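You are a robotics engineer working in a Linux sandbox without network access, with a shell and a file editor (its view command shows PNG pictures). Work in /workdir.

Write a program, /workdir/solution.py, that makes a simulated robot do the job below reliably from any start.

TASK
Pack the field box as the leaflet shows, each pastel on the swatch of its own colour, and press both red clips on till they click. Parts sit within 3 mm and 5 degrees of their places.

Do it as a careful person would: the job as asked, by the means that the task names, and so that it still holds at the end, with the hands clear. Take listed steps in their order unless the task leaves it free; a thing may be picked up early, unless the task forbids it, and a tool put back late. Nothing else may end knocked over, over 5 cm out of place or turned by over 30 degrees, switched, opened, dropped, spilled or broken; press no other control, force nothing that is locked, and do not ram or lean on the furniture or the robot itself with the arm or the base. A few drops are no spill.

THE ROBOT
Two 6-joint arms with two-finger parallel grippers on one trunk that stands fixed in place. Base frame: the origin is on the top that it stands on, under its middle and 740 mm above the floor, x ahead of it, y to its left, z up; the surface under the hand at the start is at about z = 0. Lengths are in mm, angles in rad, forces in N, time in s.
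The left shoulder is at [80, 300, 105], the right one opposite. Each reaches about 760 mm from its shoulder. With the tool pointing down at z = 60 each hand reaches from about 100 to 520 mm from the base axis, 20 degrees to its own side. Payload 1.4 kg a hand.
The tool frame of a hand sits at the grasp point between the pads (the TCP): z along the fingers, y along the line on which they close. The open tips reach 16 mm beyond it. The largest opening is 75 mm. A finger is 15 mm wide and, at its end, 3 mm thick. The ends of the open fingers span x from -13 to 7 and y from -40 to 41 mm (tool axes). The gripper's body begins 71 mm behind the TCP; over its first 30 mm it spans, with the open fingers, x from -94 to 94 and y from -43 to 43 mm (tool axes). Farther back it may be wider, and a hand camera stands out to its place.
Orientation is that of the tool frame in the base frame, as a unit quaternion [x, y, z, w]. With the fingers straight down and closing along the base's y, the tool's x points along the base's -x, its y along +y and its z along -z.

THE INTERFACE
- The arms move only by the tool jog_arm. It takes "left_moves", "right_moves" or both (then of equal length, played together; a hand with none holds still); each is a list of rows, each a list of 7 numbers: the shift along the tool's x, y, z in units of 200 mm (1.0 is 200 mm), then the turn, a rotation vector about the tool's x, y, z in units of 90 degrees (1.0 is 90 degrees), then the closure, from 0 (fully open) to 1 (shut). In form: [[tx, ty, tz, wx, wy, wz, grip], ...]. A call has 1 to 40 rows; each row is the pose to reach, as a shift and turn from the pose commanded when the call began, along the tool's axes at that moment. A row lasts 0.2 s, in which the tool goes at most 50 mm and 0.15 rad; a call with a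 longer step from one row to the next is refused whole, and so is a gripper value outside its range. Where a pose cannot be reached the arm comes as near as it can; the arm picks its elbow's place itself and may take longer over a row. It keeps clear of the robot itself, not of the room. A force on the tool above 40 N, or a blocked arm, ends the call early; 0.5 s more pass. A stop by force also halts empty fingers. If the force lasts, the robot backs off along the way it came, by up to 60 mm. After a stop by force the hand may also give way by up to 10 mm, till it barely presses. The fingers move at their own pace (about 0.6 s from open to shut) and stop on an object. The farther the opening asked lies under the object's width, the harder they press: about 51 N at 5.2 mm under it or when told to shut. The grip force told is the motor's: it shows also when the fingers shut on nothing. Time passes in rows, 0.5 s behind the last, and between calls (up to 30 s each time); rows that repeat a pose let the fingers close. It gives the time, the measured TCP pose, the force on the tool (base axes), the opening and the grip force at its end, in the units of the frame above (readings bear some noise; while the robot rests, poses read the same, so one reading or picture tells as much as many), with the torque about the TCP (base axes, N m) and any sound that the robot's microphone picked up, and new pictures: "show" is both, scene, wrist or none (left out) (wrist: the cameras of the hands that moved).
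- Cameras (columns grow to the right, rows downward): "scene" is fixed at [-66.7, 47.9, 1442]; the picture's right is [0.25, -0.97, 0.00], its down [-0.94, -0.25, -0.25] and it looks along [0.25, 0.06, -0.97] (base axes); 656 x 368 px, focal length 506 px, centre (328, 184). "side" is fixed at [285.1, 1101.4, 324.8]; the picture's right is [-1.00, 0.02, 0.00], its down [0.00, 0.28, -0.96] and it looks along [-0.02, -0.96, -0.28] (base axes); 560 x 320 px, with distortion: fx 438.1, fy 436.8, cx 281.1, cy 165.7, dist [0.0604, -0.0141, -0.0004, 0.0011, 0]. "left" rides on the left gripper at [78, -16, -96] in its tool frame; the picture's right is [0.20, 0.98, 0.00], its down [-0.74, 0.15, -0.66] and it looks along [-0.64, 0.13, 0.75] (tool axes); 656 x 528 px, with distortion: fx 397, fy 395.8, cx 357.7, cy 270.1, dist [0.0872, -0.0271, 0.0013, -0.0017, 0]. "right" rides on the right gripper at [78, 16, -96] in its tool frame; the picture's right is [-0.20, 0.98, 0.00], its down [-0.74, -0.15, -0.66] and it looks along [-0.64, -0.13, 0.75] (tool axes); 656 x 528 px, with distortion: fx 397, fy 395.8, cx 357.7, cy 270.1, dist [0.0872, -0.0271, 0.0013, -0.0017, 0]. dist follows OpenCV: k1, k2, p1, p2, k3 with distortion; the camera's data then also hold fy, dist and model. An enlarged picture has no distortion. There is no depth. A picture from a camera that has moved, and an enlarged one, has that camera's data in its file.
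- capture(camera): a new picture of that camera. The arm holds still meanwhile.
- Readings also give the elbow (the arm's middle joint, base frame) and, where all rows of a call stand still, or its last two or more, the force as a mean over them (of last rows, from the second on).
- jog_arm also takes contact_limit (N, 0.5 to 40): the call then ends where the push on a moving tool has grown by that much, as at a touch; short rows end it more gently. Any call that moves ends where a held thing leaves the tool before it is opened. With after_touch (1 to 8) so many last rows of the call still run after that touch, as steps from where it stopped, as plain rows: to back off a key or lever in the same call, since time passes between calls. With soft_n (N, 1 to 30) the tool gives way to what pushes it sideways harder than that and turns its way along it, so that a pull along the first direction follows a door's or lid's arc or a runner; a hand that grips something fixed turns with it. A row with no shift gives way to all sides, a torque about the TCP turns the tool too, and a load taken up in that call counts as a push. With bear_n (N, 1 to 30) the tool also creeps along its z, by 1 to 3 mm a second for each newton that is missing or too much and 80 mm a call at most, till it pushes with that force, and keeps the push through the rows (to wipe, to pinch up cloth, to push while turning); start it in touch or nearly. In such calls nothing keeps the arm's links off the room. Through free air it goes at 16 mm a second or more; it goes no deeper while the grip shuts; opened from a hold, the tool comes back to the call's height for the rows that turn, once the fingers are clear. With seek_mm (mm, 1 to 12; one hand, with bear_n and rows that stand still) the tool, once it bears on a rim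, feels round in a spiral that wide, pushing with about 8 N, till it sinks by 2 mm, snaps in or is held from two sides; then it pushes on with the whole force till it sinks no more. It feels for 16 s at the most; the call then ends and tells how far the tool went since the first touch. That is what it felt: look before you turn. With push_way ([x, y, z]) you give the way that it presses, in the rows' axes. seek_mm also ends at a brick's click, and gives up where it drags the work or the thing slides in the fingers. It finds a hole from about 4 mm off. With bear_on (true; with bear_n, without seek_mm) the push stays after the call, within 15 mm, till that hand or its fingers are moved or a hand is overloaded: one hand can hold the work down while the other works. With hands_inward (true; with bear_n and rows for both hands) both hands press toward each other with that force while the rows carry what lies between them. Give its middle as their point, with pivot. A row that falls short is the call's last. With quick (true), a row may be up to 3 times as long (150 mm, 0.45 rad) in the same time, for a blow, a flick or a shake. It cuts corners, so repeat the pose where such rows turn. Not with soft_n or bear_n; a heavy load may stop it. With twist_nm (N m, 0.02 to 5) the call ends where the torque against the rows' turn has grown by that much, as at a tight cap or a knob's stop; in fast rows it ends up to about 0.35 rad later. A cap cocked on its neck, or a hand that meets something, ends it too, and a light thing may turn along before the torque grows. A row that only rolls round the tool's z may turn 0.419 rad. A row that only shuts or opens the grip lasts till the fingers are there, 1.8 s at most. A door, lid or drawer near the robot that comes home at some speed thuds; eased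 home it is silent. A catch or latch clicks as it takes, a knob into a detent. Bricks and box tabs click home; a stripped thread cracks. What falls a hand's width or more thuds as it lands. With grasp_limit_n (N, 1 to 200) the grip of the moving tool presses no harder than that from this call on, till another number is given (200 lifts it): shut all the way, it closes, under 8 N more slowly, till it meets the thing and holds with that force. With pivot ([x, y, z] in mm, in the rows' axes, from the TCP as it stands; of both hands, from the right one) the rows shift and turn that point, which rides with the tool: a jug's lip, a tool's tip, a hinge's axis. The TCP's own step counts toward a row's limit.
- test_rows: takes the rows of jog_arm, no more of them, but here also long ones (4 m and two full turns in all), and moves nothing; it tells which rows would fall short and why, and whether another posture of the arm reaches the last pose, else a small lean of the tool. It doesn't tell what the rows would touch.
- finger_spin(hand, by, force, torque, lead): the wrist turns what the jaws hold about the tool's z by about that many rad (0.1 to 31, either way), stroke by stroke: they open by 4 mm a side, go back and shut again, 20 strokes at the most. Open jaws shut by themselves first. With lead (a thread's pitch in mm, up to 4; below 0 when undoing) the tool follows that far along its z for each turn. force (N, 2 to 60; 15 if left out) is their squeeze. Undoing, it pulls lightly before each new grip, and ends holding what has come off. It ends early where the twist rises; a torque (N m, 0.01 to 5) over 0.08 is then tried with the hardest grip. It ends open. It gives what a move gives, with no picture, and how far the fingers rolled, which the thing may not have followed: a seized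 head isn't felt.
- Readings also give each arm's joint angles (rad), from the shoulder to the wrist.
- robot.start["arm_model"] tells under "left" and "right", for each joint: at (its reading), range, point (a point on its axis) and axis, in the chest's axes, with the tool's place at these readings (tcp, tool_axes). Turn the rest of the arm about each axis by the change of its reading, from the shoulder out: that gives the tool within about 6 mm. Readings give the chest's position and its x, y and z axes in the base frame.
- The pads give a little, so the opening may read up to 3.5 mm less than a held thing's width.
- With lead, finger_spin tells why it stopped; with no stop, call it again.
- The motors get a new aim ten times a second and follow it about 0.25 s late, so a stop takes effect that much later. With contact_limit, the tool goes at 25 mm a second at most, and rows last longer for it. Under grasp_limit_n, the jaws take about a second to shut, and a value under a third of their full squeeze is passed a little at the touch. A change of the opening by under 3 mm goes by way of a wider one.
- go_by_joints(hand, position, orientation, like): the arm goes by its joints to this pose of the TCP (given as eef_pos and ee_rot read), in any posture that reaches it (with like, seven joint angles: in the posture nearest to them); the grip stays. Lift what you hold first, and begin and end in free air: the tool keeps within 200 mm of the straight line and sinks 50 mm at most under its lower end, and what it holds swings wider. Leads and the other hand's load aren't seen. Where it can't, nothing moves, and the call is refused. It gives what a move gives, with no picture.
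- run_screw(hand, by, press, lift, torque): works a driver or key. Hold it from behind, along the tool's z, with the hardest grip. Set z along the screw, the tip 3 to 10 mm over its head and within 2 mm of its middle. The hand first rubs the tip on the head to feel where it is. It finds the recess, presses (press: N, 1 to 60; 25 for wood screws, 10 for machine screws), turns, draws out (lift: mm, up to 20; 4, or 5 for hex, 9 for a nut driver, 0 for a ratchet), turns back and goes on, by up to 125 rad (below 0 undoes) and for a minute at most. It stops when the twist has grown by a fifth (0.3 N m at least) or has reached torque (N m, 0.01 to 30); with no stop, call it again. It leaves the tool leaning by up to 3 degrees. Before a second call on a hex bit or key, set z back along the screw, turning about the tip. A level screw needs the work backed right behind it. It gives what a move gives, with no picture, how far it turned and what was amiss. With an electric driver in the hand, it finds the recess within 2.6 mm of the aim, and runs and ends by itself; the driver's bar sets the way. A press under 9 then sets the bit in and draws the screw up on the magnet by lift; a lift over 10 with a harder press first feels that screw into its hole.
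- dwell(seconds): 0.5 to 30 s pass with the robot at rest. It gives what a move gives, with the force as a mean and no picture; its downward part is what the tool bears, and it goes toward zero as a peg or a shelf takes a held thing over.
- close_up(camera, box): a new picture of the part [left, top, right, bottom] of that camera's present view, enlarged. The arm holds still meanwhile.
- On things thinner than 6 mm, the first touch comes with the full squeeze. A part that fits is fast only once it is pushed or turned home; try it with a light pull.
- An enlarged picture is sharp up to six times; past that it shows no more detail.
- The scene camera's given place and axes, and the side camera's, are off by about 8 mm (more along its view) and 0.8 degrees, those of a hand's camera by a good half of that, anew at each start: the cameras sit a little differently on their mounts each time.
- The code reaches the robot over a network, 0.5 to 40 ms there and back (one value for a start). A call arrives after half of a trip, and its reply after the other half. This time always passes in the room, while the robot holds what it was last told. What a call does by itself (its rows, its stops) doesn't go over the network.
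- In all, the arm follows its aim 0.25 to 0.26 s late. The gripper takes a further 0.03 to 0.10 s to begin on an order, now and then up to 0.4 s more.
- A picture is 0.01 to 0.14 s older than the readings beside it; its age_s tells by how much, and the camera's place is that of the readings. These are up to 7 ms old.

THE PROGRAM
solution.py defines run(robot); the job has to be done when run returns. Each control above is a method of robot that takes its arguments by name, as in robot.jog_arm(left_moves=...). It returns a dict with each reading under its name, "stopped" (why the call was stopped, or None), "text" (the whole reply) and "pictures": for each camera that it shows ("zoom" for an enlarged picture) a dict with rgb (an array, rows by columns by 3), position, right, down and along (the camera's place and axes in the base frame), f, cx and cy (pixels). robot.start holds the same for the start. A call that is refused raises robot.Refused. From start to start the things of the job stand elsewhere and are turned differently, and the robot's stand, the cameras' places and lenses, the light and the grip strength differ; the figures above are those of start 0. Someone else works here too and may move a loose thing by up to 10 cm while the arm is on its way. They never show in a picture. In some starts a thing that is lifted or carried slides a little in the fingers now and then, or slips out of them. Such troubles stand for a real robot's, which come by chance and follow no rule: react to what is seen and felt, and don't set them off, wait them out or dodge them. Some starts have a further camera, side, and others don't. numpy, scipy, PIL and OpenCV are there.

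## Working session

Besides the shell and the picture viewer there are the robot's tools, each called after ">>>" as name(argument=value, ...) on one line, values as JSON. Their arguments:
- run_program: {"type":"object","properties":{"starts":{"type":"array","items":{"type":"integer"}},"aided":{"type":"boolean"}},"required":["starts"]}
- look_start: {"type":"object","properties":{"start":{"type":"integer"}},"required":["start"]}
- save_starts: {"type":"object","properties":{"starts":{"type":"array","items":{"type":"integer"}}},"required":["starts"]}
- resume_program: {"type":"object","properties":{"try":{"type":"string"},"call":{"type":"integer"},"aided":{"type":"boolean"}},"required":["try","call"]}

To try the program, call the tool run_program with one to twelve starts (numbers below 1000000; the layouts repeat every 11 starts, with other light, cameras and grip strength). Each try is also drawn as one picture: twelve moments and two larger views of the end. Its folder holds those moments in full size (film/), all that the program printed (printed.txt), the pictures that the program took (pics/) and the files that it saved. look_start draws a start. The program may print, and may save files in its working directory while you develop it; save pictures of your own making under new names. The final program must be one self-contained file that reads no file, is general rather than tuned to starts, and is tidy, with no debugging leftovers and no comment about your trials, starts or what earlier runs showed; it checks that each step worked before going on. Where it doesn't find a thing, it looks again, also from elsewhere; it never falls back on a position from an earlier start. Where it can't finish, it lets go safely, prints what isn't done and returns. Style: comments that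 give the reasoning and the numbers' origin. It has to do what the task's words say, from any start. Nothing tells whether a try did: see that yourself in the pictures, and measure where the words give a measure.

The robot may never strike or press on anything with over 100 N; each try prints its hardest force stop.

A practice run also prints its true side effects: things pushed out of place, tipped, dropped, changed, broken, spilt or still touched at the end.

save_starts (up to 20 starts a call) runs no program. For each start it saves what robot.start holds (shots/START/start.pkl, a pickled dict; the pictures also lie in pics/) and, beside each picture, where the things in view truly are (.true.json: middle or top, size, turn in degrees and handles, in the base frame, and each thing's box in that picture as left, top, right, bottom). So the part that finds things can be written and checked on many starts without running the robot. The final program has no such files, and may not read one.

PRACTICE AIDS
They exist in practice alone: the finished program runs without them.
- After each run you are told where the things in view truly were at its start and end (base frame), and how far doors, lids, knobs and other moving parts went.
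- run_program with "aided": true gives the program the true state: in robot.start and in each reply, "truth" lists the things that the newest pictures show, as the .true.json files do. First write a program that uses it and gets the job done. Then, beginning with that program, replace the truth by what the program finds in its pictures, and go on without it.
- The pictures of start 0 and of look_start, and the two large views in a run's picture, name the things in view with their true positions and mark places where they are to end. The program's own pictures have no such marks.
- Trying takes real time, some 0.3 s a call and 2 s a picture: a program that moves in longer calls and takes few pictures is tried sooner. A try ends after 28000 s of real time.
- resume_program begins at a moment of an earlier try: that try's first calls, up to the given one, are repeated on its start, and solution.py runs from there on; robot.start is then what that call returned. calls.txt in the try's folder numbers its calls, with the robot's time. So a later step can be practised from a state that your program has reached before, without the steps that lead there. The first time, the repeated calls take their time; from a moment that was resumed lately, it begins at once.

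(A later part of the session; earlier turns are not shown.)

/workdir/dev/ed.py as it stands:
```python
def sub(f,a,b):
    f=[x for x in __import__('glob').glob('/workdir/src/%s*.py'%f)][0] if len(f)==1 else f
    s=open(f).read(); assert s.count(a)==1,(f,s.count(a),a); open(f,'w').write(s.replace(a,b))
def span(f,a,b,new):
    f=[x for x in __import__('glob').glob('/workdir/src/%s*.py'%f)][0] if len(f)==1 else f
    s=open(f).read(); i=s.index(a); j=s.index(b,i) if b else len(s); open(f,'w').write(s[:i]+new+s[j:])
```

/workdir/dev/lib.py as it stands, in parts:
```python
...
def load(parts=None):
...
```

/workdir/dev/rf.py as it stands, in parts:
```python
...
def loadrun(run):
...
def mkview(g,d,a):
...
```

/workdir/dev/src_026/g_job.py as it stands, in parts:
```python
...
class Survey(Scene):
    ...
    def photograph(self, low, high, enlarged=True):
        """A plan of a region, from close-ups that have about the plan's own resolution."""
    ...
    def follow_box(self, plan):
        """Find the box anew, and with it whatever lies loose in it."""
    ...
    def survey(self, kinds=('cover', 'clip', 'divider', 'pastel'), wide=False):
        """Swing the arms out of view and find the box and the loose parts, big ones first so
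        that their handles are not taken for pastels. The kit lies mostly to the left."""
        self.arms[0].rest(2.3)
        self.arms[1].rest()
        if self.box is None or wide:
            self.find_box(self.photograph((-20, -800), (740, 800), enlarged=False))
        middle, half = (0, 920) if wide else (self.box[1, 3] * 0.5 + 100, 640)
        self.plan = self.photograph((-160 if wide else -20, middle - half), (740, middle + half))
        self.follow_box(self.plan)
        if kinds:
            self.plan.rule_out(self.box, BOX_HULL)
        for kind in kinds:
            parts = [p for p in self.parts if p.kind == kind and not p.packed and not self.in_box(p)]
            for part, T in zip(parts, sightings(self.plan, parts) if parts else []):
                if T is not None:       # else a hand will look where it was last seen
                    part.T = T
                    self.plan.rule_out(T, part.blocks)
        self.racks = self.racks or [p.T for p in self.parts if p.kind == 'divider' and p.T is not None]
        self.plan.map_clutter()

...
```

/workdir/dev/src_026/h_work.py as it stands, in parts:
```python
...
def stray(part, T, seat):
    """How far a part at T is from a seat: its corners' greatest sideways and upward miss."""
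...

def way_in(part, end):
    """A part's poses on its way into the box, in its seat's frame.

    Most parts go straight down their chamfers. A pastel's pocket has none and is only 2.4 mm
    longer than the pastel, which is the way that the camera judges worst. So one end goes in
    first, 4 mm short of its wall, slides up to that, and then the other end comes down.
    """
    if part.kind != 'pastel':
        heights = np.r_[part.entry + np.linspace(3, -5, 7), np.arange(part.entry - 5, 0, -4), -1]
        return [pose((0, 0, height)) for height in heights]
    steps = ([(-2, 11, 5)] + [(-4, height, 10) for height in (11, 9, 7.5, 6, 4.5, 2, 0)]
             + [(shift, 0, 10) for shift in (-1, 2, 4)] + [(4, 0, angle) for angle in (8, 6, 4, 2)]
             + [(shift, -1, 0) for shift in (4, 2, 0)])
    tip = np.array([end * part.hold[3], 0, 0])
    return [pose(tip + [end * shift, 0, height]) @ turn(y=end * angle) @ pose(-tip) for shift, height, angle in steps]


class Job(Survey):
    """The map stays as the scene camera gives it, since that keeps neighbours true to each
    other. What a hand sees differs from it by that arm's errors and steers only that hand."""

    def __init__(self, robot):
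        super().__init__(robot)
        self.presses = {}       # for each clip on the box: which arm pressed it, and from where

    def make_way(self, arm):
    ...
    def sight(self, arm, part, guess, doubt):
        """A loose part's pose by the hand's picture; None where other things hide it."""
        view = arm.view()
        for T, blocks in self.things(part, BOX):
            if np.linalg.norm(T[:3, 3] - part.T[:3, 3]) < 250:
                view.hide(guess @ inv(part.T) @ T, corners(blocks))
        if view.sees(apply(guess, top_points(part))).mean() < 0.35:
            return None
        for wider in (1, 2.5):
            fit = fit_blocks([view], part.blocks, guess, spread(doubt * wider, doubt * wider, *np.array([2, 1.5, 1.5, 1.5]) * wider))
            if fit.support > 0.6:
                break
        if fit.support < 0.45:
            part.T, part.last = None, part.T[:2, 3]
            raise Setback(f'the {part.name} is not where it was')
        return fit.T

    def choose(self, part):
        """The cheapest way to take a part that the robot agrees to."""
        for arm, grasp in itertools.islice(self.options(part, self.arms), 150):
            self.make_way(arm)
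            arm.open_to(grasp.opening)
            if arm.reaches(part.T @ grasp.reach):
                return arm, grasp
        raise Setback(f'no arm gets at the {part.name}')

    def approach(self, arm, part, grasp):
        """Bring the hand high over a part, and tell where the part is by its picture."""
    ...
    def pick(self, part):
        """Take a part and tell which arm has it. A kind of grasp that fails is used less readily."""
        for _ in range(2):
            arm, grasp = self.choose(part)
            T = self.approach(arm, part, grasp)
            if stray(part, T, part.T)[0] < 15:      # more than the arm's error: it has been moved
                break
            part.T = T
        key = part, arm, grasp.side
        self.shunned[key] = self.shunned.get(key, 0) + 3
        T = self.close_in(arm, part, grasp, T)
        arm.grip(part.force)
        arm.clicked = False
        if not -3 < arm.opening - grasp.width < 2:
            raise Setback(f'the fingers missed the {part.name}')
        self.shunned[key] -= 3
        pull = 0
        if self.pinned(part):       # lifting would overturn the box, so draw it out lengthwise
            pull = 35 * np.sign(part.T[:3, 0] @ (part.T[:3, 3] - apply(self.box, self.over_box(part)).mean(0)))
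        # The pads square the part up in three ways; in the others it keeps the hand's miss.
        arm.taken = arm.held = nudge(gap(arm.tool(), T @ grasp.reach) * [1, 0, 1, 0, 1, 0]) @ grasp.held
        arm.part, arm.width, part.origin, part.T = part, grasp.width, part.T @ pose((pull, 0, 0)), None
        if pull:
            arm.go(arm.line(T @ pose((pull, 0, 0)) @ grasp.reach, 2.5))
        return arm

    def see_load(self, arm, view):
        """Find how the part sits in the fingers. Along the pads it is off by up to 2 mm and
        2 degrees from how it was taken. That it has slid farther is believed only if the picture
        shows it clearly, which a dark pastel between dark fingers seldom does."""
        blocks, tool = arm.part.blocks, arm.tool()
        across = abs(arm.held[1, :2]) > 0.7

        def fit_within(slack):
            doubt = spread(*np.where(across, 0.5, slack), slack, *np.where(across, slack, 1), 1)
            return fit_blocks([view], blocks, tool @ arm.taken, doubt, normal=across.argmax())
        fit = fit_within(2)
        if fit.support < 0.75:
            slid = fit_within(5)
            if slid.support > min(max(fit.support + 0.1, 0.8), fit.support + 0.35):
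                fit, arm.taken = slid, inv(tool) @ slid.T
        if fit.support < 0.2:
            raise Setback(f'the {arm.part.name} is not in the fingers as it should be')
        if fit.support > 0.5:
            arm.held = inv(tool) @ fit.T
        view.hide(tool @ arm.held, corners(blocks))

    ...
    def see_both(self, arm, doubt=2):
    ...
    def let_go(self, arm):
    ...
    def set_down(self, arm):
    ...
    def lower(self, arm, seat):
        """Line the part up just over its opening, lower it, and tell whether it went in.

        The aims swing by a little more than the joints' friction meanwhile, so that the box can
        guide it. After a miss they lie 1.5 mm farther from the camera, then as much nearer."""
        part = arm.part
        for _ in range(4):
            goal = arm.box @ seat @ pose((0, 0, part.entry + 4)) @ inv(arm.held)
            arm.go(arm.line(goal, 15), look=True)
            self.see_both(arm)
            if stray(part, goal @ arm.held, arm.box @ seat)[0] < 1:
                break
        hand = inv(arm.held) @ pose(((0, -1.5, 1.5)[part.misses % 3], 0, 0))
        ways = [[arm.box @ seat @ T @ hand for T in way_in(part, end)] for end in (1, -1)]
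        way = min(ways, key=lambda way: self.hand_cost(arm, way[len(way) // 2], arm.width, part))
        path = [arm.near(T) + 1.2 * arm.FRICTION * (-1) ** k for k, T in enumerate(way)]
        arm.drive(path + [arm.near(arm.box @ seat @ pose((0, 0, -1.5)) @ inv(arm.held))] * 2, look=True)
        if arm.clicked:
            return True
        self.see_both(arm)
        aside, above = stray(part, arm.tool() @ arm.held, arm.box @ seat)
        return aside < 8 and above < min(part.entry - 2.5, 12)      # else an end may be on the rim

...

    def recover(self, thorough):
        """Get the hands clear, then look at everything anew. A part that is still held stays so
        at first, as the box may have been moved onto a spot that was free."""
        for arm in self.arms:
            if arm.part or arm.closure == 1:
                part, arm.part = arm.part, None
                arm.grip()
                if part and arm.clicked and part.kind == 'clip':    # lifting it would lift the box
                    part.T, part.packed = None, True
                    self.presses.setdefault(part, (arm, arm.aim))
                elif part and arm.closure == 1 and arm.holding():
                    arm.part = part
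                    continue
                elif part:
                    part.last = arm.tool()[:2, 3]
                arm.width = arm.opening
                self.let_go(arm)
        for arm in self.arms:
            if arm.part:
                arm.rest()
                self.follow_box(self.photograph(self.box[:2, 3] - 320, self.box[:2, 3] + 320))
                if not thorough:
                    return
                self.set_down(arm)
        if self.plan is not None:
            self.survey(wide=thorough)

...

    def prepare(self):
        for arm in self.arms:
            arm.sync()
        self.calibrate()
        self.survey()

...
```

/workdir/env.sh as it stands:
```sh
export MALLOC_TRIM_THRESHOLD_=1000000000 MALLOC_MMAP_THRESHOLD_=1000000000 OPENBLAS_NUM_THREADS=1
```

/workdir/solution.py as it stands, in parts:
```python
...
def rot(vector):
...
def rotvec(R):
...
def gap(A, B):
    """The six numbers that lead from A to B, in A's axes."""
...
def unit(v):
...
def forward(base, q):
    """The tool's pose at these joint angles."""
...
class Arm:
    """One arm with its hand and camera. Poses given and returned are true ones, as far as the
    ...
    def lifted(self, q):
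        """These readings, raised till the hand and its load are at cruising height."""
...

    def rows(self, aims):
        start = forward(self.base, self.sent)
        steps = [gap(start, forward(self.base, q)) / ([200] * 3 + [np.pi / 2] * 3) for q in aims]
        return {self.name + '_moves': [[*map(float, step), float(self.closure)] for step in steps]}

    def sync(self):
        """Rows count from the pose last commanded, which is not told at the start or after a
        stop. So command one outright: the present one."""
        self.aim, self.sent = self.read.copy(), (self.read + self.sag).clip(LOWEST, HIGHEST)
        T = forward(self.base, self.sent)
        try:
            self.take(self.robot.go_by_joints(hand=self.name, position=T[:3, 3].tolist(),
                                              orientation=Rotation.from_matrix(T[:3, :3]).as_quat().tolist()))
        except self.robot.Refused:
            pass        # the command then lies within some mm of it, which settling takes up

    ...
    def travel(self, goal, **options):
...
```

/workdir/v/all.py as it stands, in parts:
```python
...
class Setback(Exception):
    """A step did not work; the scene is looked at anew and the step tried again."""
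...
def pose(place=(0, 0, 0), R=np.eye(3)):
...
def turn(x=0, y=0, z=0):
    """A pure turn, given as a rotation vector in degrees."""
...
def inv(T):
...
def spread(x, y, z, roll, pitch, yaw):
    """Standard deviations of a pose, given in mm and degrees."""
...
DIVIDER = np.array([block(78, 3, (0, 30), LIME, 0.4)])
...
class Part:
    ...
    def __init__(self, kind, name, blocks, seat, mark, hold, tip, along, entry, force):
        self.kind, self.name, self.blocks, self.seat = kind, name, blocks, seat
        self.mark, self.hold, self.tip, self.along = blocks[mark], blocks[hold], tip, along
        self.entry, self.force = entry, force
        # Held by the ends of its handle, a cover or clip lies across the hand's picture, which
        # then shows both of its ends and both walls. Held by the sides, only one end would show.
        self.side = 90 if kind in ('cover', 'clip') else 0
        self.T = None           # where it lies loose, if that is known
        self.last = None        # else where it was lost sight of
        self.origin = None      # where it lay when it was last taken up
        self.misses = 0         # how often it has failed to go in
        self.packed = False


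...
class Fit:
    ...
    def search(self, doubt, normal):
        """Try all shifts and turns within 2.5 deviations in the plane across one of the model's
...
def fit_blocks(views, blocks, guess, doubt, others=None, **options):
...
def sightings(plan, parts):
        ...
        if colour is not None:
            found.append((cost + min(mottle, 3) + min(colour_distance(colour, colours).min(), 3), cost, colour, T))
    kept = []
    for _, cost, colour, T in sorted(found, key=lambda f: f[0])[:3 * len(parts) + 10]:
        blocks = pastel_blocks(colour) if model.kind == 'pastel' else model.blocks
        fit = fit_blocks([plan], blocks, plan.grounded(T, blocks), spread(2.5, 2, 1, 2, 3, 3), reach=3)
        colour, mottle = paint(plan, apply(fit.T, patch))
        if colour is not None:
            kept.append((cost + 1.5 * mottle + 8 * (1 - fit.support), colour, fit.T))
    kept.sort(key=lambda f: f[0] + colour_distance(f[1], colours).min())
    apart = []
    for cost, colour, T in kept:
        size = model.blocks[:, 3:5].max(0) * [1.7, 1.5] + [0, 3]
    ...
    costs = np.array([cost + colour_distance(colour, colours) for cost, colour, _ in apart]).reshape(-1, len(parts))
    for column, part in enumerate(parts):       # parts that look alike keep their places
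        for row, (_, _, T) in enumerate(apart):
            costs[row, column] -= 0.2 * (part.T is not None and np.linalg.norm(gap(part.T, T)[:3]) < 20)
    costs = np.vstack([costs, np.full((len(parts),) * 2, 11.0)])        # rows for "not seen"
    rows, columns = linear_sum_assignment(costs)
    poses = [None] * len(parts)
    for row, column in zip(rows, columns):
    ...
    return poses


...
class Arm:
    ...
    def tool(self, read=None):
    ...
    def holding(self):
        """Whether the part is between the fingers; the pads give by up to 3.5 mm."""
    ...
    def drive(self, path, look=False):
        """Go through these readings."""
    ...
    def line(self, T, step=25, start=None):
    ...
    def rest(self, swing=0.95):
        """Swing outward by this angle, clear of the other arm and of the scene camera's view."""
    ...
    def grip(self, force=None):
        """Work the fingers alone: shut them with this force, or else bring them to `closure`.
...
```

View /workdir/v/r.png

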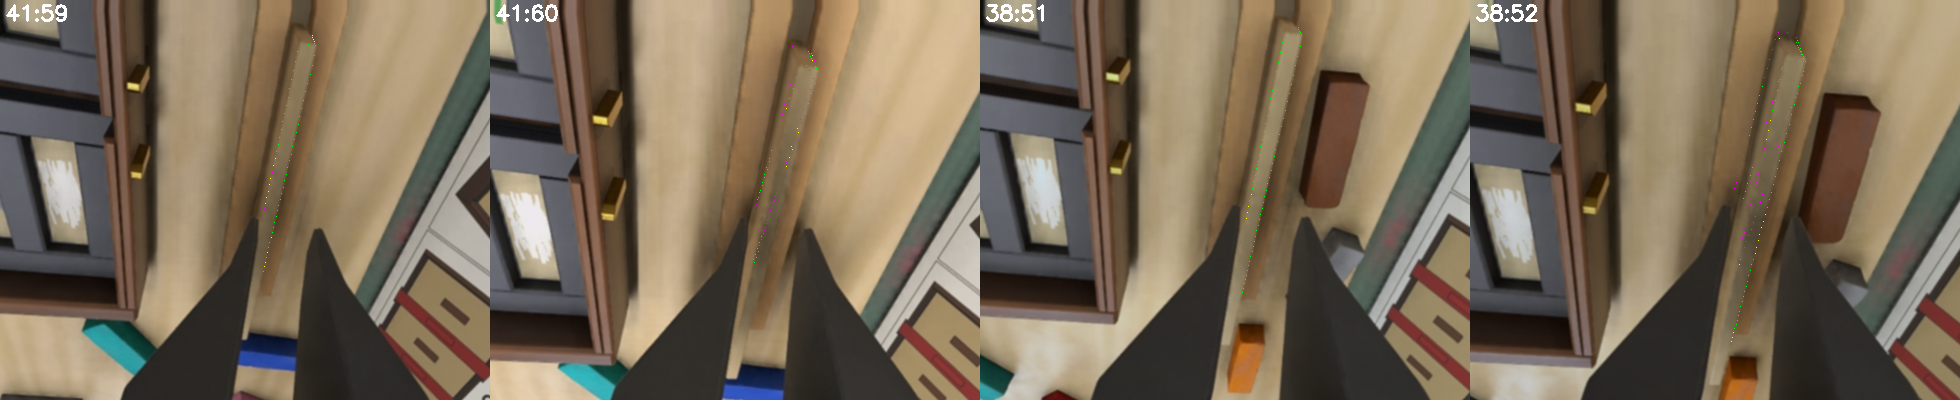

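```bash
cd /workdir; . ./env.sh; sed -n 54,60p runs/026_start43/calls.txt | cut -c1-150; PYTHONPATH=dev python3 - <<'E'
from ed import *
span('e','''    def rows(self, aims):''','''    def sync(self):''','''    def rows(self, aims):
        start, rows, last = forward(self.base, self.sent), [], np.zeros(3)
        for q in aims:
            shift, spin = np.split(gap(start, forward(self.base, q)), 2)
            # Past half a turn the rotation vector must go on growing, not flip over.
            last = min(spin, spin - 2 * np.pi * unit(spin), key=lambda r: np.linalg.norm(r - last))
            rows.append([*map(float, shift / 200), *map(float, last * 2 / np.pi), float(self.closure)])
        return {self.name + '_moves': rows}

''')
E
cat src/*.py > solution.py; cat >> solution.py <<'E'

def run(robot):
    def say(t,r): print(t,r['left_eef_pos'],r['left_contact_force'],r['left_grip_width'],r['stopped'])
    say('start',robot.start)
    for k in range(4):
        say(f'deeper {5*k+5}',robot.jog_arm(left_moves=[[0,0,.0125,0,0,0,1],[0,0,.025,0,0,0,1],[0,0,.025,0,0,0,1],[0,0,.025,0,0,0,1]],show='wrist'))
    say('back',robot.jog_arm(left_moves=[[0,0,-.05,0,0,0,1],[0,0,-.1,0,0,0,1],[0,0,-.1,0,0,0,1]],show='none'))
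    say('open',robot.jog_arm(left_moves=[[0,0,0,0,0,0,.8]]*3,show='none'))
    r=robot.jog_arm(left_moves=[[0,0,-.1,0,0,0,.8],[0,0,-.2,0,0,0,.8],[0,0,-.35,0,0,0,.8]],show='both'); say('up',r)
    class R: start=r
    a=Arm(R,'left'); a.robot=robot; a.sync()
    a.travel(a.lifted(np.array([2.3,.25,1.35,1.45,0,0])))
    goal=a.lifted(np.array([-.4,.25,1.35,1.45,0,-1.5]))
    rows=a.rows(list(np.linspace(a.aim,goal,26)[1:])); print(np.round(rows['left_moves'],2)[[15,17,19,21,24]])
    print('unwrapped',robot.test_rows(**rows)['text'][:300])
    for row in rows['left_moves']: row[3:6]=map(float,rotvec(rot(np.array(row[3:6])*np.pi/2))*2/np.pi)
    print('wrapped',robot.test_rows(**rows)['text'][:300])
E
```

```text
54 199.2 s jog_arm
55 202.4 s jog_arm
56 206.7 s jog_arm
57 208.0 s jog_arm
58 208.7 s jog_arm
59 210.0 s jog_arm
60 215.4 s jog_arm
```

>>> resume_program(try="026_start43", call=56)

```text
start 43: the program ran to its end; ended at 224 s after 12 calls; force stops 0; side effects: none; picture: runs/029_start43/film.png
truly, at the start (base frame, mm): field box middle [297.0, 200.0, 28.0], turned -90.0 degrees; chunky pastel middle [494.0, 220.0, 17.0], turned -172.0 degrees; chunky pastel middle [454.0, -55.0, 17.0], turned -43.0 degrees; chunky pastel middle [485.0, 151.0, 17.0], turned -133.0 degrees; chunky pastel middle [477.0, 57.0, 17.0], turned -131.0 degrees; chunky pastel middle [227.0, -7.0, 17.0], turned 85.0 degrees; chunky pastel middle [381.0, -88.0, 17.0], turned 41.0 degrees; chunky pastel middle [467.0, -168.0, 17.0], turned -170.0 degrees; chunky pastel middle [108.0, 2.0, 9.0], turned 85.0 degrees; chunky pastel middle [136.0, 102.0, 9.0], turned 64.0 degrees; chunky pastel middle [346.0, -29.0, 17.0], turned 13.0 degrees; chunky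 pastel middle [138.0, -64.0, 9.0], turned 23.0 degrees; chunky pastel middle [177.0, -126.0, 13.0], turned -139.0 degrees; foam-lined cover middle [172.0, 488.0, 20.0], turned 90.0 degrees; foam-lined cover middle [355.0, 450.0, 22.0], turned 0.0 degrees; foam-lined cover middle [463.0, 450.0, 22.0], turned 0.0 degrees
truly, at the end (base frame, mm): field box middle [297.0, 200.0, 28.0], turned -90.0 degrees; chunky pastel middle [494.0, 220.0, 17.0], turned -172.0 degrees; chunky pastel middle [454.0, -55.0, 17.0], turned -44.0 degrees; chunky pastel middle [485.0, 151.0, 17.0], turned -133.0 degrees; chunky pastel middle [477.0, 57.0, 17.0], turned -131.0 degrees; chunky pastel middle [227.0, -7.0, 17.0], turned 85.0 degrees; chunky pastel middle [381.0, -88.0, 17.0], turned 41.0 degrees; chunky pastel middle [467.0, -168.0, 17.0], turned -170.0 degrees; chunky pastel middle [108.0, 2.0, 9.0], turned 85.0 degrees; chunky pastel middle [136.0, 102.0, 9.0], turned 64.0 degrees; chunky pastel middle [346.0, -29.0, 17.0], turned 12.0 degrees; chunky pastel middle [138.0, -64.0, 9.0], turned 23.0 degrees; chunky pastel middle [177.0, -126.0, 13.0], turned -139.0 degrees; foam-lined cover middle [172.0, 488.0, 20.0], turned 90.0 degrees; foam-lined cover middle [355.0, 450.0, 22.0], turned 0.0 degrees; foam-lined cover middle [463.0, 450.0, 22.0], turned 0.0 degrees
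start [269.0, 244.9, 59.0] [-1.2, 0.6, 10.7] 5.0 None
deeper 5 [269.0, 244.7, 58.6] [-1.5, 0.5, 16.1] 5.0 None
deeper 10 [269.0, 244.8, 58.3] [-0.9, 0.2, 19.0] 5.0 None
deeper 15 [269.0, 244.6, 58.0] [0.7, 1.0, 24.8] 5.0 None
deeper 20 [268.1, 245.0, 57.1] [-0.4, 1.4, 25.9] 5.0 None
back [268.9, 244.7, 59.1] [-1.5, 1.9, 11.1] 5.0 None
open [269.1, 245.1, 47.3] [0.5, 0.6, -0.8] 15.3 None
up [269.7, 245.0, 113.4] [-0.5, 0.0, -1.2] 15.3 None
[[ 1.62 -1.65 -0.16  0.11 -0.06  1.7   0.  ]
 [ 1.97 -1.62 -0.19  0.12 -0.07  1.92  0.  ]
 [ 2.31 -1.52 -0.22  0.14 -0.1   2.13  0.  ]
 [ 2.63 -1.34 -0.26  0.16 -0.13  2.34  0.  ]
 [ 3.03 -0.95 -0.3   0.2  -0.19  2.66  0.  ]]
unwrapped every row is in reach
wrapped left hand would fall short: row 19, 20, 21, 22, 23, 24, 25 (row 19: joint 4 at its end (1 is at the shoulder); short by 22.0 mm and 3.735 rad; another posture of the arm reaches the last pose)
```

```bash
cd /workdir; . ./env.sh; ls runs/029_start43/pics/*.png; python3 - <<'E'
import cv2,glob,numpy as np
fs=sorted(glob.glob('/workdir/runs/029_start43/pics/*left.png'))
ims=[cv2.resize(cv2.imread(f)[0:400,250:520],None,fx=2,fy=2,interpolation=cv2.INTER_CUBIC) for f in (fs[-5],fs[-2],fs[-1])]
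cv2.imwrite('/workdir/v/a.png',np.hstack(ims))
E
```

```text
runs/029_start43/pics/076_left.png
runs/029_start43/pics/077_left.png
runs/029_start43/pics/078_left.png
runs/029_start43/pics/079_left.png
runs/029_start43/pics/081_left.png
runs/029_start43/pics/084_left.png
runs/029_start43/pics/084_scene.png
```

View /workdir/v/a.png

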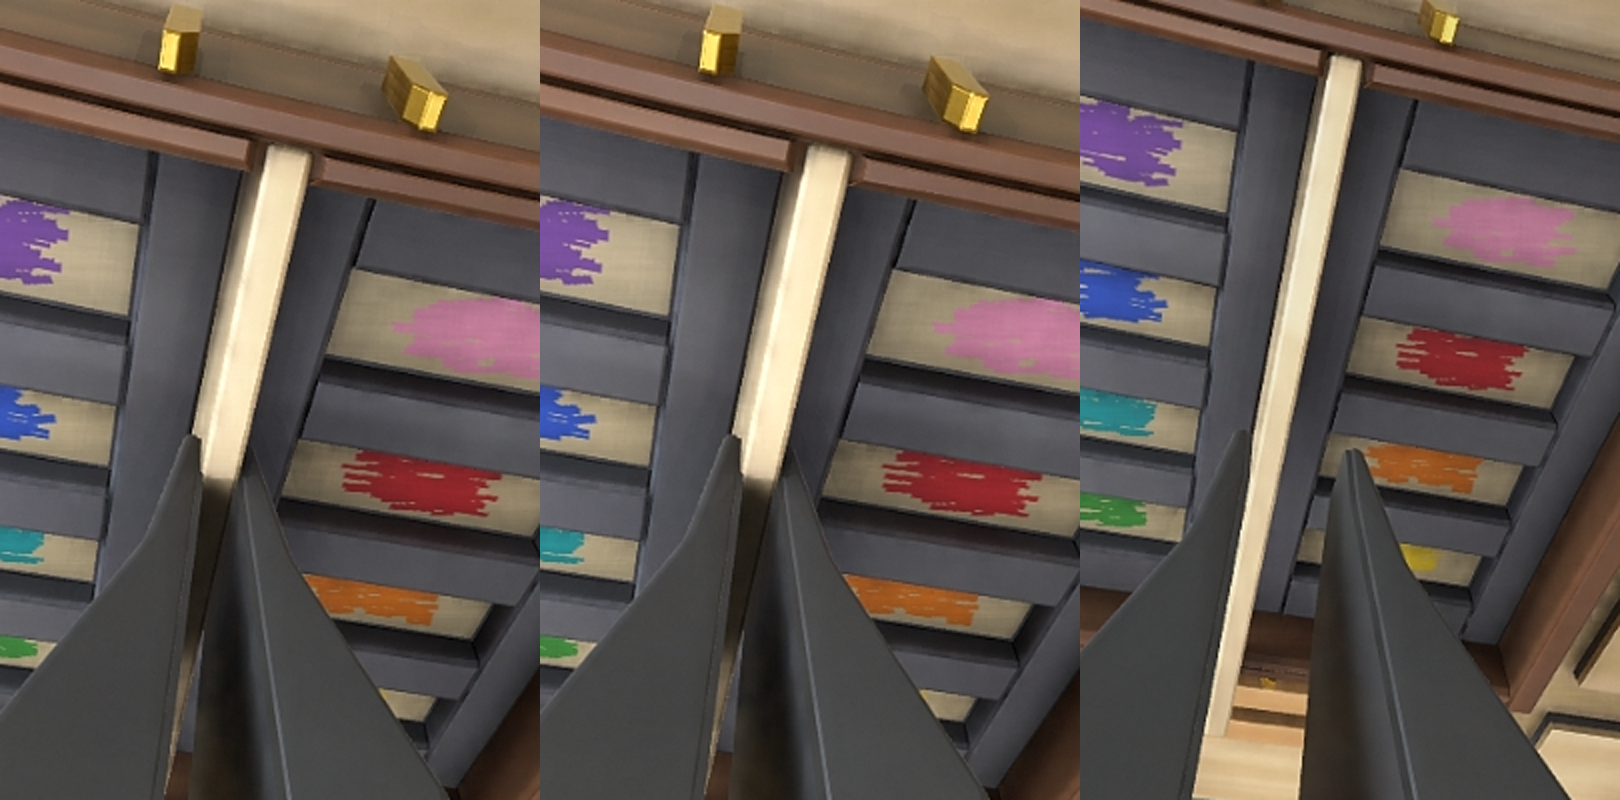

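```bash
cd /workdir; . ./env.sh; grep -hE " (insert|lower|set_down)<[a-z_]* n[0-9]+ at" runs/026*/trace.txt runs/019*/trace.txt | python3 -c "
import sys,re,numpy as np
F=[]
for l in sys.stdin:
    m=re.search(r'at \[([^\]]*)\].*F \[([^\]]*)\]',l); p=[float(x) for x in m[1].split()]; f=[float(x) for x in m[2].split()]
    if p[2]>75: F.append(f[2])
v,c=np.unique(F,return_counts=True); print(dict(zip(v.tolist(),c.tolist())))"
PYTHONPATH=dev python3 - <<'E'
from ed import *
# --- finder
sub('d','''            kept.append((cost + 1.5 * mottle + 8 * (1 - fit.support), colour, fit.T))''','''            # A shadow's edge mottles a true part too, so much mottle counts little more than some.
            kept.append((cost + 2.2 * np.log1p(mottle) + 8 * (1 - fit.support), colour, fit.T))''')
sub('d','''    for column, part in enumerate(parts):       # parts that look alike keep their places
        for row, (_, _, T) in enumerate(apart):
            costs[row, column] -= 0.2 * (part.T is not None and np.linalg.norm(gap(part.T, T)[:3]) < 20)
''','''    for column, part in enumerate(parts):
        for row, (_, _, T) in enumerate(apart):
            # Parts that look alike keep their places; a place that a hand found empty is doubted.
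            costs[row, column] -= 0.2 * (part.T is not None and np.linalg.norm(gap(part.T, T)[:3]) < 20)
            costs[row, column] += 3 * sum(np.linalg.norm(place - T[:2, 3]) < 12 for place in part.absent)
''')
sub('b','''        self.origin = None ''','''        self.absent = []        # where a hand has looked for it in vain
        self.origin = None ''')
# --- sight
span('h','''        for wider in (1, 2.5):''','''    def choose(self, part):''','''        fit = fit_blocks([view], part.blocks, guess, spread(doubt, doubt, 2, 1.5, 1.5, 1.5))
        if fit.support < 0.6:
            wider = fit_blocks([view], part.blocks, guess, 2.5 * spread(doubt, doubt, 2, 1.5, 1.5, 1.5))
            fit = max(fit, wider, key=lambda f: f.support - 0.1 * (f is wider))
        if fit.support > 0.45:
            return fit.T
        if fit.support < 0.2 or doubt > 3:      # from close by, the hand's shadow dims the edges
            part.T, part.last = None, part.T[:2, 3]
            part.absent.append(part.last)
            raise Setback(f'the {part.name} is not where it was')
        return None

''')
sub('h','''"""A loose part's pose by the hand's picture; None where other things hide it."""''','''"""A loose part's pose by the hand's picture; None where it shows too poorly."""''')
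sub('h','''            arm, grasp = self.choose(part)
            T = self.approach(arm, part, grasp)
''','''            arm, grasp = self.choose(part)
            key = part, arm, grasp.side
            self.shunned[key] = self.shunned.get(key, 0) + 3
            T = self.approach(arm, part, grasp)
''')
sub('h','''            part.T = T
        key = part, arm, grasp.side
        self.shunned[key] = self.shunned.get(key, 0) + 3
''','''            part.T = T
''')
# --- way in
span('h','def way_in(part, end):','class Job(Survey):','''def way_in(part, end):
    """A part's poses on its way into the box, in its seat's frame.

    Covers and clips go straight down their chamfers. The places of dividers and pastels have
    none at their ends and are only some 2 mm longer than they, which is the way that the camera
    judges worst. So one end goes in first, short of its wall, slides up to that, and then the
    other end comes down. A step is that end's shift and height, and the slant in degrees.
    """
    if part.kind == 'pastel':
        steps = ([(-2, 11, 5)] + [(-4, height, 10) for height in (11, 9, 7.5, 6, 4.5, 2, 0)]
                 + [(shift, 0, 10) for shift in (-1, 2, 4)] + [(4, 0, angle) for angle in (8, 6, 4, 2)]
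                 + [(shift, -1, 0) for shift in (4, 2, 0)])
    elif part.kind == 'divider':    # its grooves are 4 mm deep, so it cannot stay as far short
        steps = ([(-1, 36, 2.5)] + [(-1.5, height, 5) for height in (36, 34.5, 33, 31.5, 30, 28.5, 27, 25)]
                 + [(shift, 25, 5) for shift in (0.5, 2, 3)] + [(3, 25, angle) for angle in (4, 3, 2, 1, 0)]
                 + [(max(height - 13, 0) / 4, height, 0) for height in range(23, -2, -3)])
    else:
        steps = [(0, height, 0) for height in (*(part.entry + np.linspace(3, -5, 7)), *range(part.entry - 5, 0, -4), -1)]
    tip = np.array([end * part.hold[3], 0, 0])
    return [pose(tip + [end * shift, 0, height]) @ turn(y=end * angle) @ pose(-tip) for shift, height, angle in steps]


''')
sub('h','''        ways = [[arm.box @ seat @ T @ hand for T in way_in(part, end)] for end in (1, -1)]''','''        ends = [np.sign(arm.held[0, 0])] if part.kind == 'divider' else [1, -1]     # the end in view
        ways = [[arm.box @ seat @ T @ hand for T in way_in(part, end)] for end in ends]''')
sub('h','''above < min(part.entry - 2.5, 12)      # else an end may be on the rim''','''above < min(part.entry - 2.5, 9)       # else an end may be on the rim''')
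E
grep -hE "LOWER (divider|clip|cover)" runs/026*/trace.txt runs/019*/trace.txt | awk '{k=$3; v=$NF; a[k]=a[k]" "v} END{for(k in a) print k, a[k]}'
```

```text
{-6.0: 1, -5.0: 1, -2.0: 35, -1.0: 293, -0.0: 485, 1.0: 48, 2.0: 1, 4.0: 1, 21.0: 2, 23.0: 1, 26.0: 1}
clip  1.0 2.0 2.5 1.6 2.4 1.8 2.6 2.4 1.3 1.9 1.0 1.5 1.3 1.2 1.5 1.8 2.5 1.9 1.5 1.1 1.9 2.4 2.1 1.4 1.8 3.1 1.2 1.0 1.7 1.6 1.9 1.3 2.1 2.6 1.4 2.3 1.9 1.4 1.6 1.5 1.9 1.5
divider  1.1 2.7 -0.1 1.1 7.9 5.3 1.0 1.2 1.4 -0.6 0.7 0.4 1.0 2.2 0.4 0.7 3.0 3.6 0.4 11.6 10.9 0.5 3.0 0.8 1.5 0.9 5.4 5.8 3.8 1.4 3.3 0.7 -0.2 4.8 7.9 0.5 20.3 1.8 1.9 0.0 6.1 4.6 3.3 3.1 3.2 4.4
cover  0.7 3.7 -0.1 1.0 1.0 0.8 -0.1 4.5 -0.1 1.0 1.1 0.2 0.4 -0.2 1.5 0.2 0.5 -0.3 1.1 0.4 0.8 0.3 1.9 0.2 -1.0 1.3 1.2 1.0 0.3 0.3 0.8 1.4 -0.1 0.8 0.3 -0.2 1.3 1.7 0.8 0.9 -0.1 -0.6 0.6 0.6 -0.1 0.6 0.5 -0.1 0.3 2.2 -0.6 0.6 1.2 -0.2 0.8 0.7 0.1 0.5 0.3 -0.0 1.0 0.0 0.7
```

```bash
cd /workdir; . ./env.sh; cd dev; cat > t67.py <<'E'
from rf import *
g=load('abcdef'); globals().update({k:v for k,v in g.items() if k[0]!='_'})
for r in sorted(sum([glob.glob(f'/workdir/runs/{a}*') for a in sys.argv[1:]],[])):
    d,L=loadrun(r); out=[]; seen=set(); tr=open(d+'/trace.txt').read()
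    for l in L:
        if l[0]=='fit' and ('fit_within' in l[2] or 'see_load' in l[2]) and l[3]['blocks'].shape==DIVIDER.shape and l[3]['blocks'][0,3]==78 and l[1] not in seen and l[1]<140:
            seen.add(l[1]); a=l[3]; v=mkview(g,d,a)
            if a['support']>0.93: out.append('.'); continue
            side=np.sign((inv(a['guess'])@a['T'])[0,3]); piv=np.array([side*27,0,23])
            fs=[fit_blocks([v],DIVIDER,a['guess']@pose(piv)@turn(y=side*k)@pose(-piv),a['doubt'],normal=1) for k in (-12,-8,-4,4,8,12)]
            f=max(fs,key=lambda f:f.support); dd=gap(a['guess']@pose(piv),f.T@pose(piv))
            import re
            m=re.search(r'\[%d\] (LOWER|MISSED) \S+ \S+ \S+ (\S+)'%l[1],tr)
            out.append('%d%s:%.2f>%.2f(x%.1f z%.1f p%.1f)'%(l[1],(m[1][0]+m[2]) if m else '',a['support'],f.support,dd[0]*side,dd[2],np.degrees(dd[4])*side))
    print(r[-2:],' '.join(out))
E
(python3 t67.py 019 > /tmp/a.txt &  python3 t67.py 026 > /tmp/b.txt; wait); cat /tmp/a.txt /tmp/b.txt | cut -c1-520
```

```text
22 . . 45L0.8:0.75>0.82(x-2.9 z2.2 p9.6) 57:0.88>0.86(x1.1 z-0.1 p-3.1) 58:0.88>0.88(x1.2 z-0.2 p-2.4) 59L1.5:0.79>0.83(x-1.4 z1.6 p6.9)
23 . . 51L0.9:0.79>0.92(x2.1 z-0.2 p9.5) 62:0.85>0.89(x-0.9 z0.3 p3.8) 63:0.90>0.94(x-0.8 z0.2 p4.0) 64L5.4:0.80>0.92(x1.8 z-0.5 p11.4)
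24 . . 138L5.8:0.69>0.71(x-0.1 z-1.0 p5.8)
25 . . 48L1.4:0.73>0.97(x-2.7 z1.9 p11.6) . . . 62L3.3:0.80>0.91(x0.7 z-0.9 p9.9)
26 49:0.74>0.74(x-0.7 z-0.5 p-2.2) 50:0.74>0.74(x-0.8 z-0.3 p-2.6) 51L0.7:0.80>0.80(x1.8 z0.9 p3.2) 64:0.77>0.76(x0.7 z0.3 p2.8) 65:0.76>0.76(x0.1 z-0.4 p-2.8) 66L-0.2:0.62>0.77(x-2.7 z0.7 p12.1)
27 . . 50L4.8:0.58>0.87(x3.1 z-0.1 p11.5) 62:0.91>0.92(x0.6 z0.3 p-3.7) . 64M30.5:0.69>0.94(x-0.1 z2.4 p-13.8) 65:0.81>0.86(x0.4 z0.1 p-4.6) 66:0.83>0.87(x0.4 z0.1 p-4.6) 67L7.9:0.71>0.72(x0.6 z-0.6 p-3.0)
28 . . 51L0.5:0.79>0.97(x-1.7 z1.2 p11.8) . . 65L20.3:0.83>0.98(x0.8 z1.3 p-12.7) . . 88L1.8:0.80>0.88(x2.0 z0.7 p11.8)
29 . . 51L1.9:0.78>0.91(x-4.6 z2.2 p10.9) . . . 65L0.0:0.79>0.93(x-1.6 z1.3 p10.9)
30 . . 47L6.1:0.73>0.75(x1.1 z-1.3 p13.2) . . 61L4.6:0.82>0.93(x3.6 z-0.6 p12.5)
31 . . 50L3.3:0.76>0.93(x-1.2 z0.1 p12.6) 61:0.89>0.88(x-0.6 z-1.0 p-2.8) 62:0.91>0.89(x-0.3 z0.0 p3.2) 63L3.1:0.68>0.93(x1.7 z-0.6 p12.5)
32 . . 50L3.2:0.76>0.93(x0.3 z0.4 p12.0) 62:0.88>0.85(x-0.4 z0.3 p3.0) 63:0.91>0.89(x-0.6 z0.0 p3.4) 64L4.4:0.74>0.90(x1.9 z-0.2 p11.7)
33 42:0.91>0.91(x-0.2 z1.3 p1.8) . 44L1.1:0.78>0.88(x-3.1 z2.5 p10.2) 56:0.78>0.76(x0.8 z-0.4 p-2.8) 57:0.80>0.80(x0.9 z-0.5 p-2.4) 58L2.7:0.78>0.82(x-2.6 z2.0 p10.6)
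34 . . . 51L-0.1:0.76>0.88(x-4.3 z2.5 p10.8) . . 65L1.1:0.80>0.89(x-2.9 z1.5 p11.4)
35 
36 47:0.75>0.78(x-0.8 z0.2 p3.4) 48:0.75>0.77(x-0.8 z0.2 p3.6) 49M28.9:0.69>0.85(x-1.9 z-0.1 p12.8) 50:0.75>0.76(x1.0 z0.8 p6.4) 51:0.75>0.77(x1.0 z0.8 p6.3) 52M12.7:0.85>0.86(x0.1 z-0.2 p4.6) 53:0.74>0.75(x-1.2 z-0.2 p9.0) 54:0.74>0.75(x-0.5 z-0.1 p12.3) 55M22.1:0.77>0.79(x0.6 z0.0 p4.4) . 69:0.77>0.76(x-0.0 z0.8 p2.4) 70:0.77>0.76(x-0.1 z0.9 p2.5) 71L1.0:0.63>0.67(x-2.9 z1.8 p10.7) 83:0.77>0.77(x1.4 z-1.3 p-2.0) 84:0.75>0.75(x1.0 z-0.6 p-2.4) 85L1.2:0.70>0.77(x-1.7 z1.0 p12.0)
37 . . 44L1.4:0.59>0.92(x1.9 z0.3 p11.3) . . 58L-0.6:0.78>0.96(x-2.1 z2.2 p10.2)
38 . . 45L0.7:0.80>0.90(x-2.6 z1.4 p7.7) 104:0.81>0.81(x2.9 z-1.6 p-5.8) 130:0.91>0.89(x-0.5 z1.0 p2.5)
39 54:0.75>0.89(x-0.8 z-1.7 p-8.3) 55:0.92>0.93(x-0.5 z-0.2 p3.1) . . 58M27.4:0.82>0.94(x0.3 z-0.9 p-11.3) 59:0.77>0.92(x0.4 z-0.9 p-11.6) 60:0.77>0.91(x0.5 z-0.8 p-11.6) 61M32.5:0.72>0.90(x0.2 z-0.4 p-12.9) 62:0.83>0.91(x1.1 z-1.1 p-10.6) 63M34.9:0.80>0.89(x1.0 z-0.5 p-10.6) 64:0.93>0.95(x0.2 z0.2 p-4.7) . . 78L0.4:0.69>0.92(x-3.7 z2.1 p11.5) . . 93L1.0:0.79>0.81(x-3.7 z2.2 p6.1)
40 47:0.83>0.83(x-0.6 z0.9 p2.0) 48:0.83>0.83(x-0.7 z1.3 p2.1) 49L2.2:0.52>0.77(x-3.5 z2.2 p10.8) 60:0.80>0.79(x0.8 z0.7 p2.9) 61:0.82>0.81(x0.7 z0.8 p3.1) 62L0.4:0.66>0.68(x-2.4 z1.5 p12.0)
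41 . . 53L0.7:0.78>0.91(x0.5 z-0.1 p12.7) . . 79L3.0:0.90>0.91(x4.3 z-0.3 p3.4)
42 49:0.92>0.94(x-2.2 z-0.0 p3.6) 50:0.90>0.92(x-2.1 z0.2 p3.7) 51M15.1:0.77>0.93(x-0.0 z-1.0 p12.9) 52:0.81>0.97(x-2.8 z0.2 p11.6) 53:0.80>0.99(x-2.7 z0.2 p11.4) 54:0.60>0.89(x-2.7 z0.4 p11.4) . 56L3.6:0.62>0.80(x-4.4 z0.9 p11.5) 68:0.89>0.87(x0.5 z-0.4 p-2.6) 69:0.87>0.86(x0.6 z1.3 p2.1) 70L0.4:0.80>0.86(x3.4 z0.3 p11.8)
43 . . 49M13.4:0.85>0.99(x-2.0 z-0.6 p12.9) 50:0.84>1.00(x-1.5 z-0.3 p12.2) 51:0.83>1.00(x-1.4 z-0.3 p12.1) 52:0.81>1.00(x-1.5 z-0.3 p12.2) 53:0.83>1.00(x-1.4 z-0.3 p12.1) 54M24.0:0.90>0.96(x-2.3 z0.2 p12.5) 55:0.90>0.98(x-1.3 z0.3 p7.4) 56L11.6:0.83>1.00(x-2.2 z0.2 p12.4) 75:0.80>0.98(x-2.2 z1.2 p11.5) 82:0.84>0.98(x-1.6 z0.8 p12.2) 89:0.81>0.79(x-0.2 z-1.6 p-1.7) . 109:0.76>0.73(x0.9 z-0.1 p3.3) 117:0.74>0.73(x1.0 z-0.2 p3.4) 125:0.74>0.74(x0.7 z-1.4 p-2.2) 133:0.73>0.74(x0.8 z-1.4 p-2.2)
44 61:0.76>0.77(x0.1 z0.6 p-3.5) 87:0.83>0.86(x-0.5 z0.2 p-3.2) 113:0.86>0.86(x-0.2 z-0.5 p-3.0)
```

```bash
cd /workdir; . ./env.sh; cd dev; cat > t68.py <<'E'
from rf import *
g=load('abcdef'); globals().update({k:v for k,v in g.items() if k[0]!='_'})
for a in sys.argv[1:]:
    r,ns=a.split(':'); d,L=loadrun(r); out=[]
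    for n in map(int,ns.split(',')):
        a=[l[3] for l in L if l[0]=='fit' and l[1]==n and 'fit_within' in l[2]][0]; v=mkview(g,d,a)
        side=np.sign((inv(a['guess'])@a['T'])[0,3]); piv=np.array([side*27,0,23])
        f=fit_blocks([v],DIVIDER,a['guess'],spread(5,.5,5,1,5,1),normal=1); dd=gap(a['guess']@pose(piv),f.T@pose(piv))
        out.append('%d:%.2f>%.2f(x%.1f z%.1f p%.1f)'%(n,a['support'],f.support,dd[0]*side,dd[2],np.degrees(dd[4])*side))
    print(r[-2:],' '.join(out))
E
python3 t68.py 026_start43:50,51,52,53,55 026_start42:52,53,54 026_start39:54,59,60,62 026_start36:50,51,53,54
```

```text
43 50:0.84>0.98(x-2.3 z-3.1 p10.5) 51:0.83>0.98(x-2.3 z-3.1 p10.5) 52:0.81>0.98(x-2.3 z-3.1 p10.5) 53:0.83>0.98(x-2.3 z-3.1 p10.5) 55:0.90>0.98(x-1.7 z-1.5 p6.0)
42 52:0.81>0.96(x-3.8 z-3.4 p9.1) 53:0.80>0.94(x-3.8 z-3.3 p10.0) 54:0.60>0.84(x-3.8 z-3.1 p10.0)
39 54:0.75>0.92(x-1.0 z-4.7 p-7.6) 59:0.77>0.90(x-0.2 z-0.3 p-9.1) 60:0.77>0.89(x-0.1 z-0.2 p-9.1) 62:0.83>0.90(x-0.1 z-0.7 p-5.3)
36 50:0.75>0.77(x0.7 z-0.5 p3.6) 51:0.75>0.77(x0.6 z-0.2 p3.7) 53:0.74>0.73(x0.3 z-1.7 p4.4) 54:0.74>0.70(x0.2 z-2.0 p4.0)
```

```bash
cd /workdir; . ./env.sh; PYTHONPATH=dev python3 - <<'E'
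from ed import *
sub('h','''        if fit.support < 0.75:
            slid''','''        if fit.support < 0.9:
            slid''')
sub('h','''        self.see_both(arm)
        aside, above = stray(part, arm.tool() @ arm.held, arm.box @ seat)
        return aside < 8 and above < min(part.entry - 2.5, 9)       # else an end may be on the rim''','''        if part.kind != 'divider':      # its groove hides its end; on the rim it holds the hand 10 mm up
            self.see_both(arm)
        aside, above = stray(part, arm.tool() @ arm.held, arm.box @ seat)
        return aside < 8 and above < min(part.entry - 2.5, 7.5)     # else an end may be on the rim''')
span('h','''    def recover(self, thorough):''','''    def prepare(self):''','''    def free_hand(self, arm):
        """After a setback: find out what a closed hand has, and open it unless that is a free part."""
        part, arm.part = arm.part, None
        arm.grip()
        if part and arm.clicked and part.kind == 'clip':    # lifting it would lift the box
            part.T, part.packed = None, True
            self.presses.setdefault(part, (arm, arm.aim))
        elif part and arm.closure == 1 and arm.holding():
            if arm.reply[arm.name + '_contact_force'][2] > -3.5:    # a part alone reads 2 N at most
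                arm.part = part
                return
            part.T = self.box @ part.seat       # the box hangs on it, so put both down again
            sink = (arm.tool() @ arm.held)[2, 3] - part.T[2, 3]
            arm.drive(arm.line(pose((0, 0, -sink)) @ arm.tool(), 4))
        elif part:
            part.last = arm.tool()[:2, 3]
        arm.width = arm.opening
        self.let_go(arm)

    def recover(self, thorough):
        """Get the hands clear, then look at everything anew. A part that is still held stays so
        at first, as the box may have been moved onto a spot that was free."""
        for arm in self.arms:
            if arm.part or arm.closure == 1:
                self.free_hand(arm)
        for arm in self.arms:
            if arm.part:
                arm.rest()
                try:
                    self.follow_box(self.photograph(self.box[:2, 3] - 320, self.box[:2, 3] + 320))
                finally:
                    if thorough:
                        self.set_down(arm)
        if self.plan is not None and not any(arm.part for arm in self.arms):
            self.survey(wide=thorough)

    def insist(self, tries, step, *arguments):
        """Try a step so many times and tell whether it worked. After a setback nothing is tried
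        until the scene has been taken in again. A picture with nothing to fit in it may also
        upset the arithmetic, which counts as a setback."""
        for _ in range(tries):
            try:
                if self.setbacks:
                    self.recover(thorough=self.setbacks > 1)
                step(*arguments)
                self.setbacks = 0
                return True
            except (Setback, self.robot.Refused, ValueError, TypeError, IndexError, cv2.error) as trouble:
                print('Setback:', trouble)
                self.setbacks += 1
        return False

''')
sub('h','''        self.presses = {}  ''','''        self.setbacks = 0       # how many there have been in a row
        self.presses = {}  ''')
E
sed -n '/def work/,$p' src/h_work.py
```

```text
    def work(self):
        """Follow the leaflet. No step begins before the one before it is complete."""
        if self.insist(3, self.prepare):
            for part in self.parts:
                self.insist(2, self.secure, part)
            for kind in KINDS:
                if kind in KINDS[2:]:       # the pastels have left room to set things down
                    self.insist(2, self.survey)
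                parts = [p for p in self.parts if p.kind == kind]
                for part in parts * 2:
                    self.insist(4, lambda: part.packed or self.pack(part))
                if not all(p.packed for p in parts):
                    break
        self.insist(3, self.empty_hands)
        self.insist(2, self.fasten)
        for arm in self.arms:
            self.insist(2, arm.rest)
        left = [p.name for p in self.parts if not p.packed]
        if left:
            print('Not packed:', ', '.join(left))
        elif self.fastened() < len(self.presses):
            print('All is packed, but a clip has not clicked.')
        else:
            print('All is packed, and both clips have clicked.')


def run(robot):
    Job(robot).work()
```

```bash
cd /workdir; for f in runs/*/trace.txt; do awk -v f=$f '/PACK/{p=$3" "$4} /CHOOSE/{n++; c=$3" "$4} /left the (tool|fingers)/{print substr(f,6,12), $1, c, "pick#"n}' $f; done; grep -c CHOOSE runs/0{15,16,17,18,19,26}*/trace.txt 2>/dev/null | awk -F: '{s+=$2; n++} END{print n" runs", s" picks"}'; grep -h CHOOSE runs/0{15,16,17,18,19,26}*/trace.txt 2>/dev/null | awk '{k=($4=="pastel")?"pastel":$3; a[k]++} END{for(k in a) print k,a[k]}'
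```

```text
016_start5/t [589] green pastel pick#33
016_start6/t [172] blue pastel pick#12
016_start8/t [105] pink pastel pick#5
016_start8/t [747] brown pastel pick#46
019_start27/ [329] white pastel pick#19
019_start27/ [417] white pastel pick#20
026_start36/ [185] blue pastel pick#10
026_start39/ [213] blue pastel pick#11
026_start39/ [237] blue pastel pick#12
35 runs 933 picks
clip 113
divider 110
pastel 633
cover 77
```

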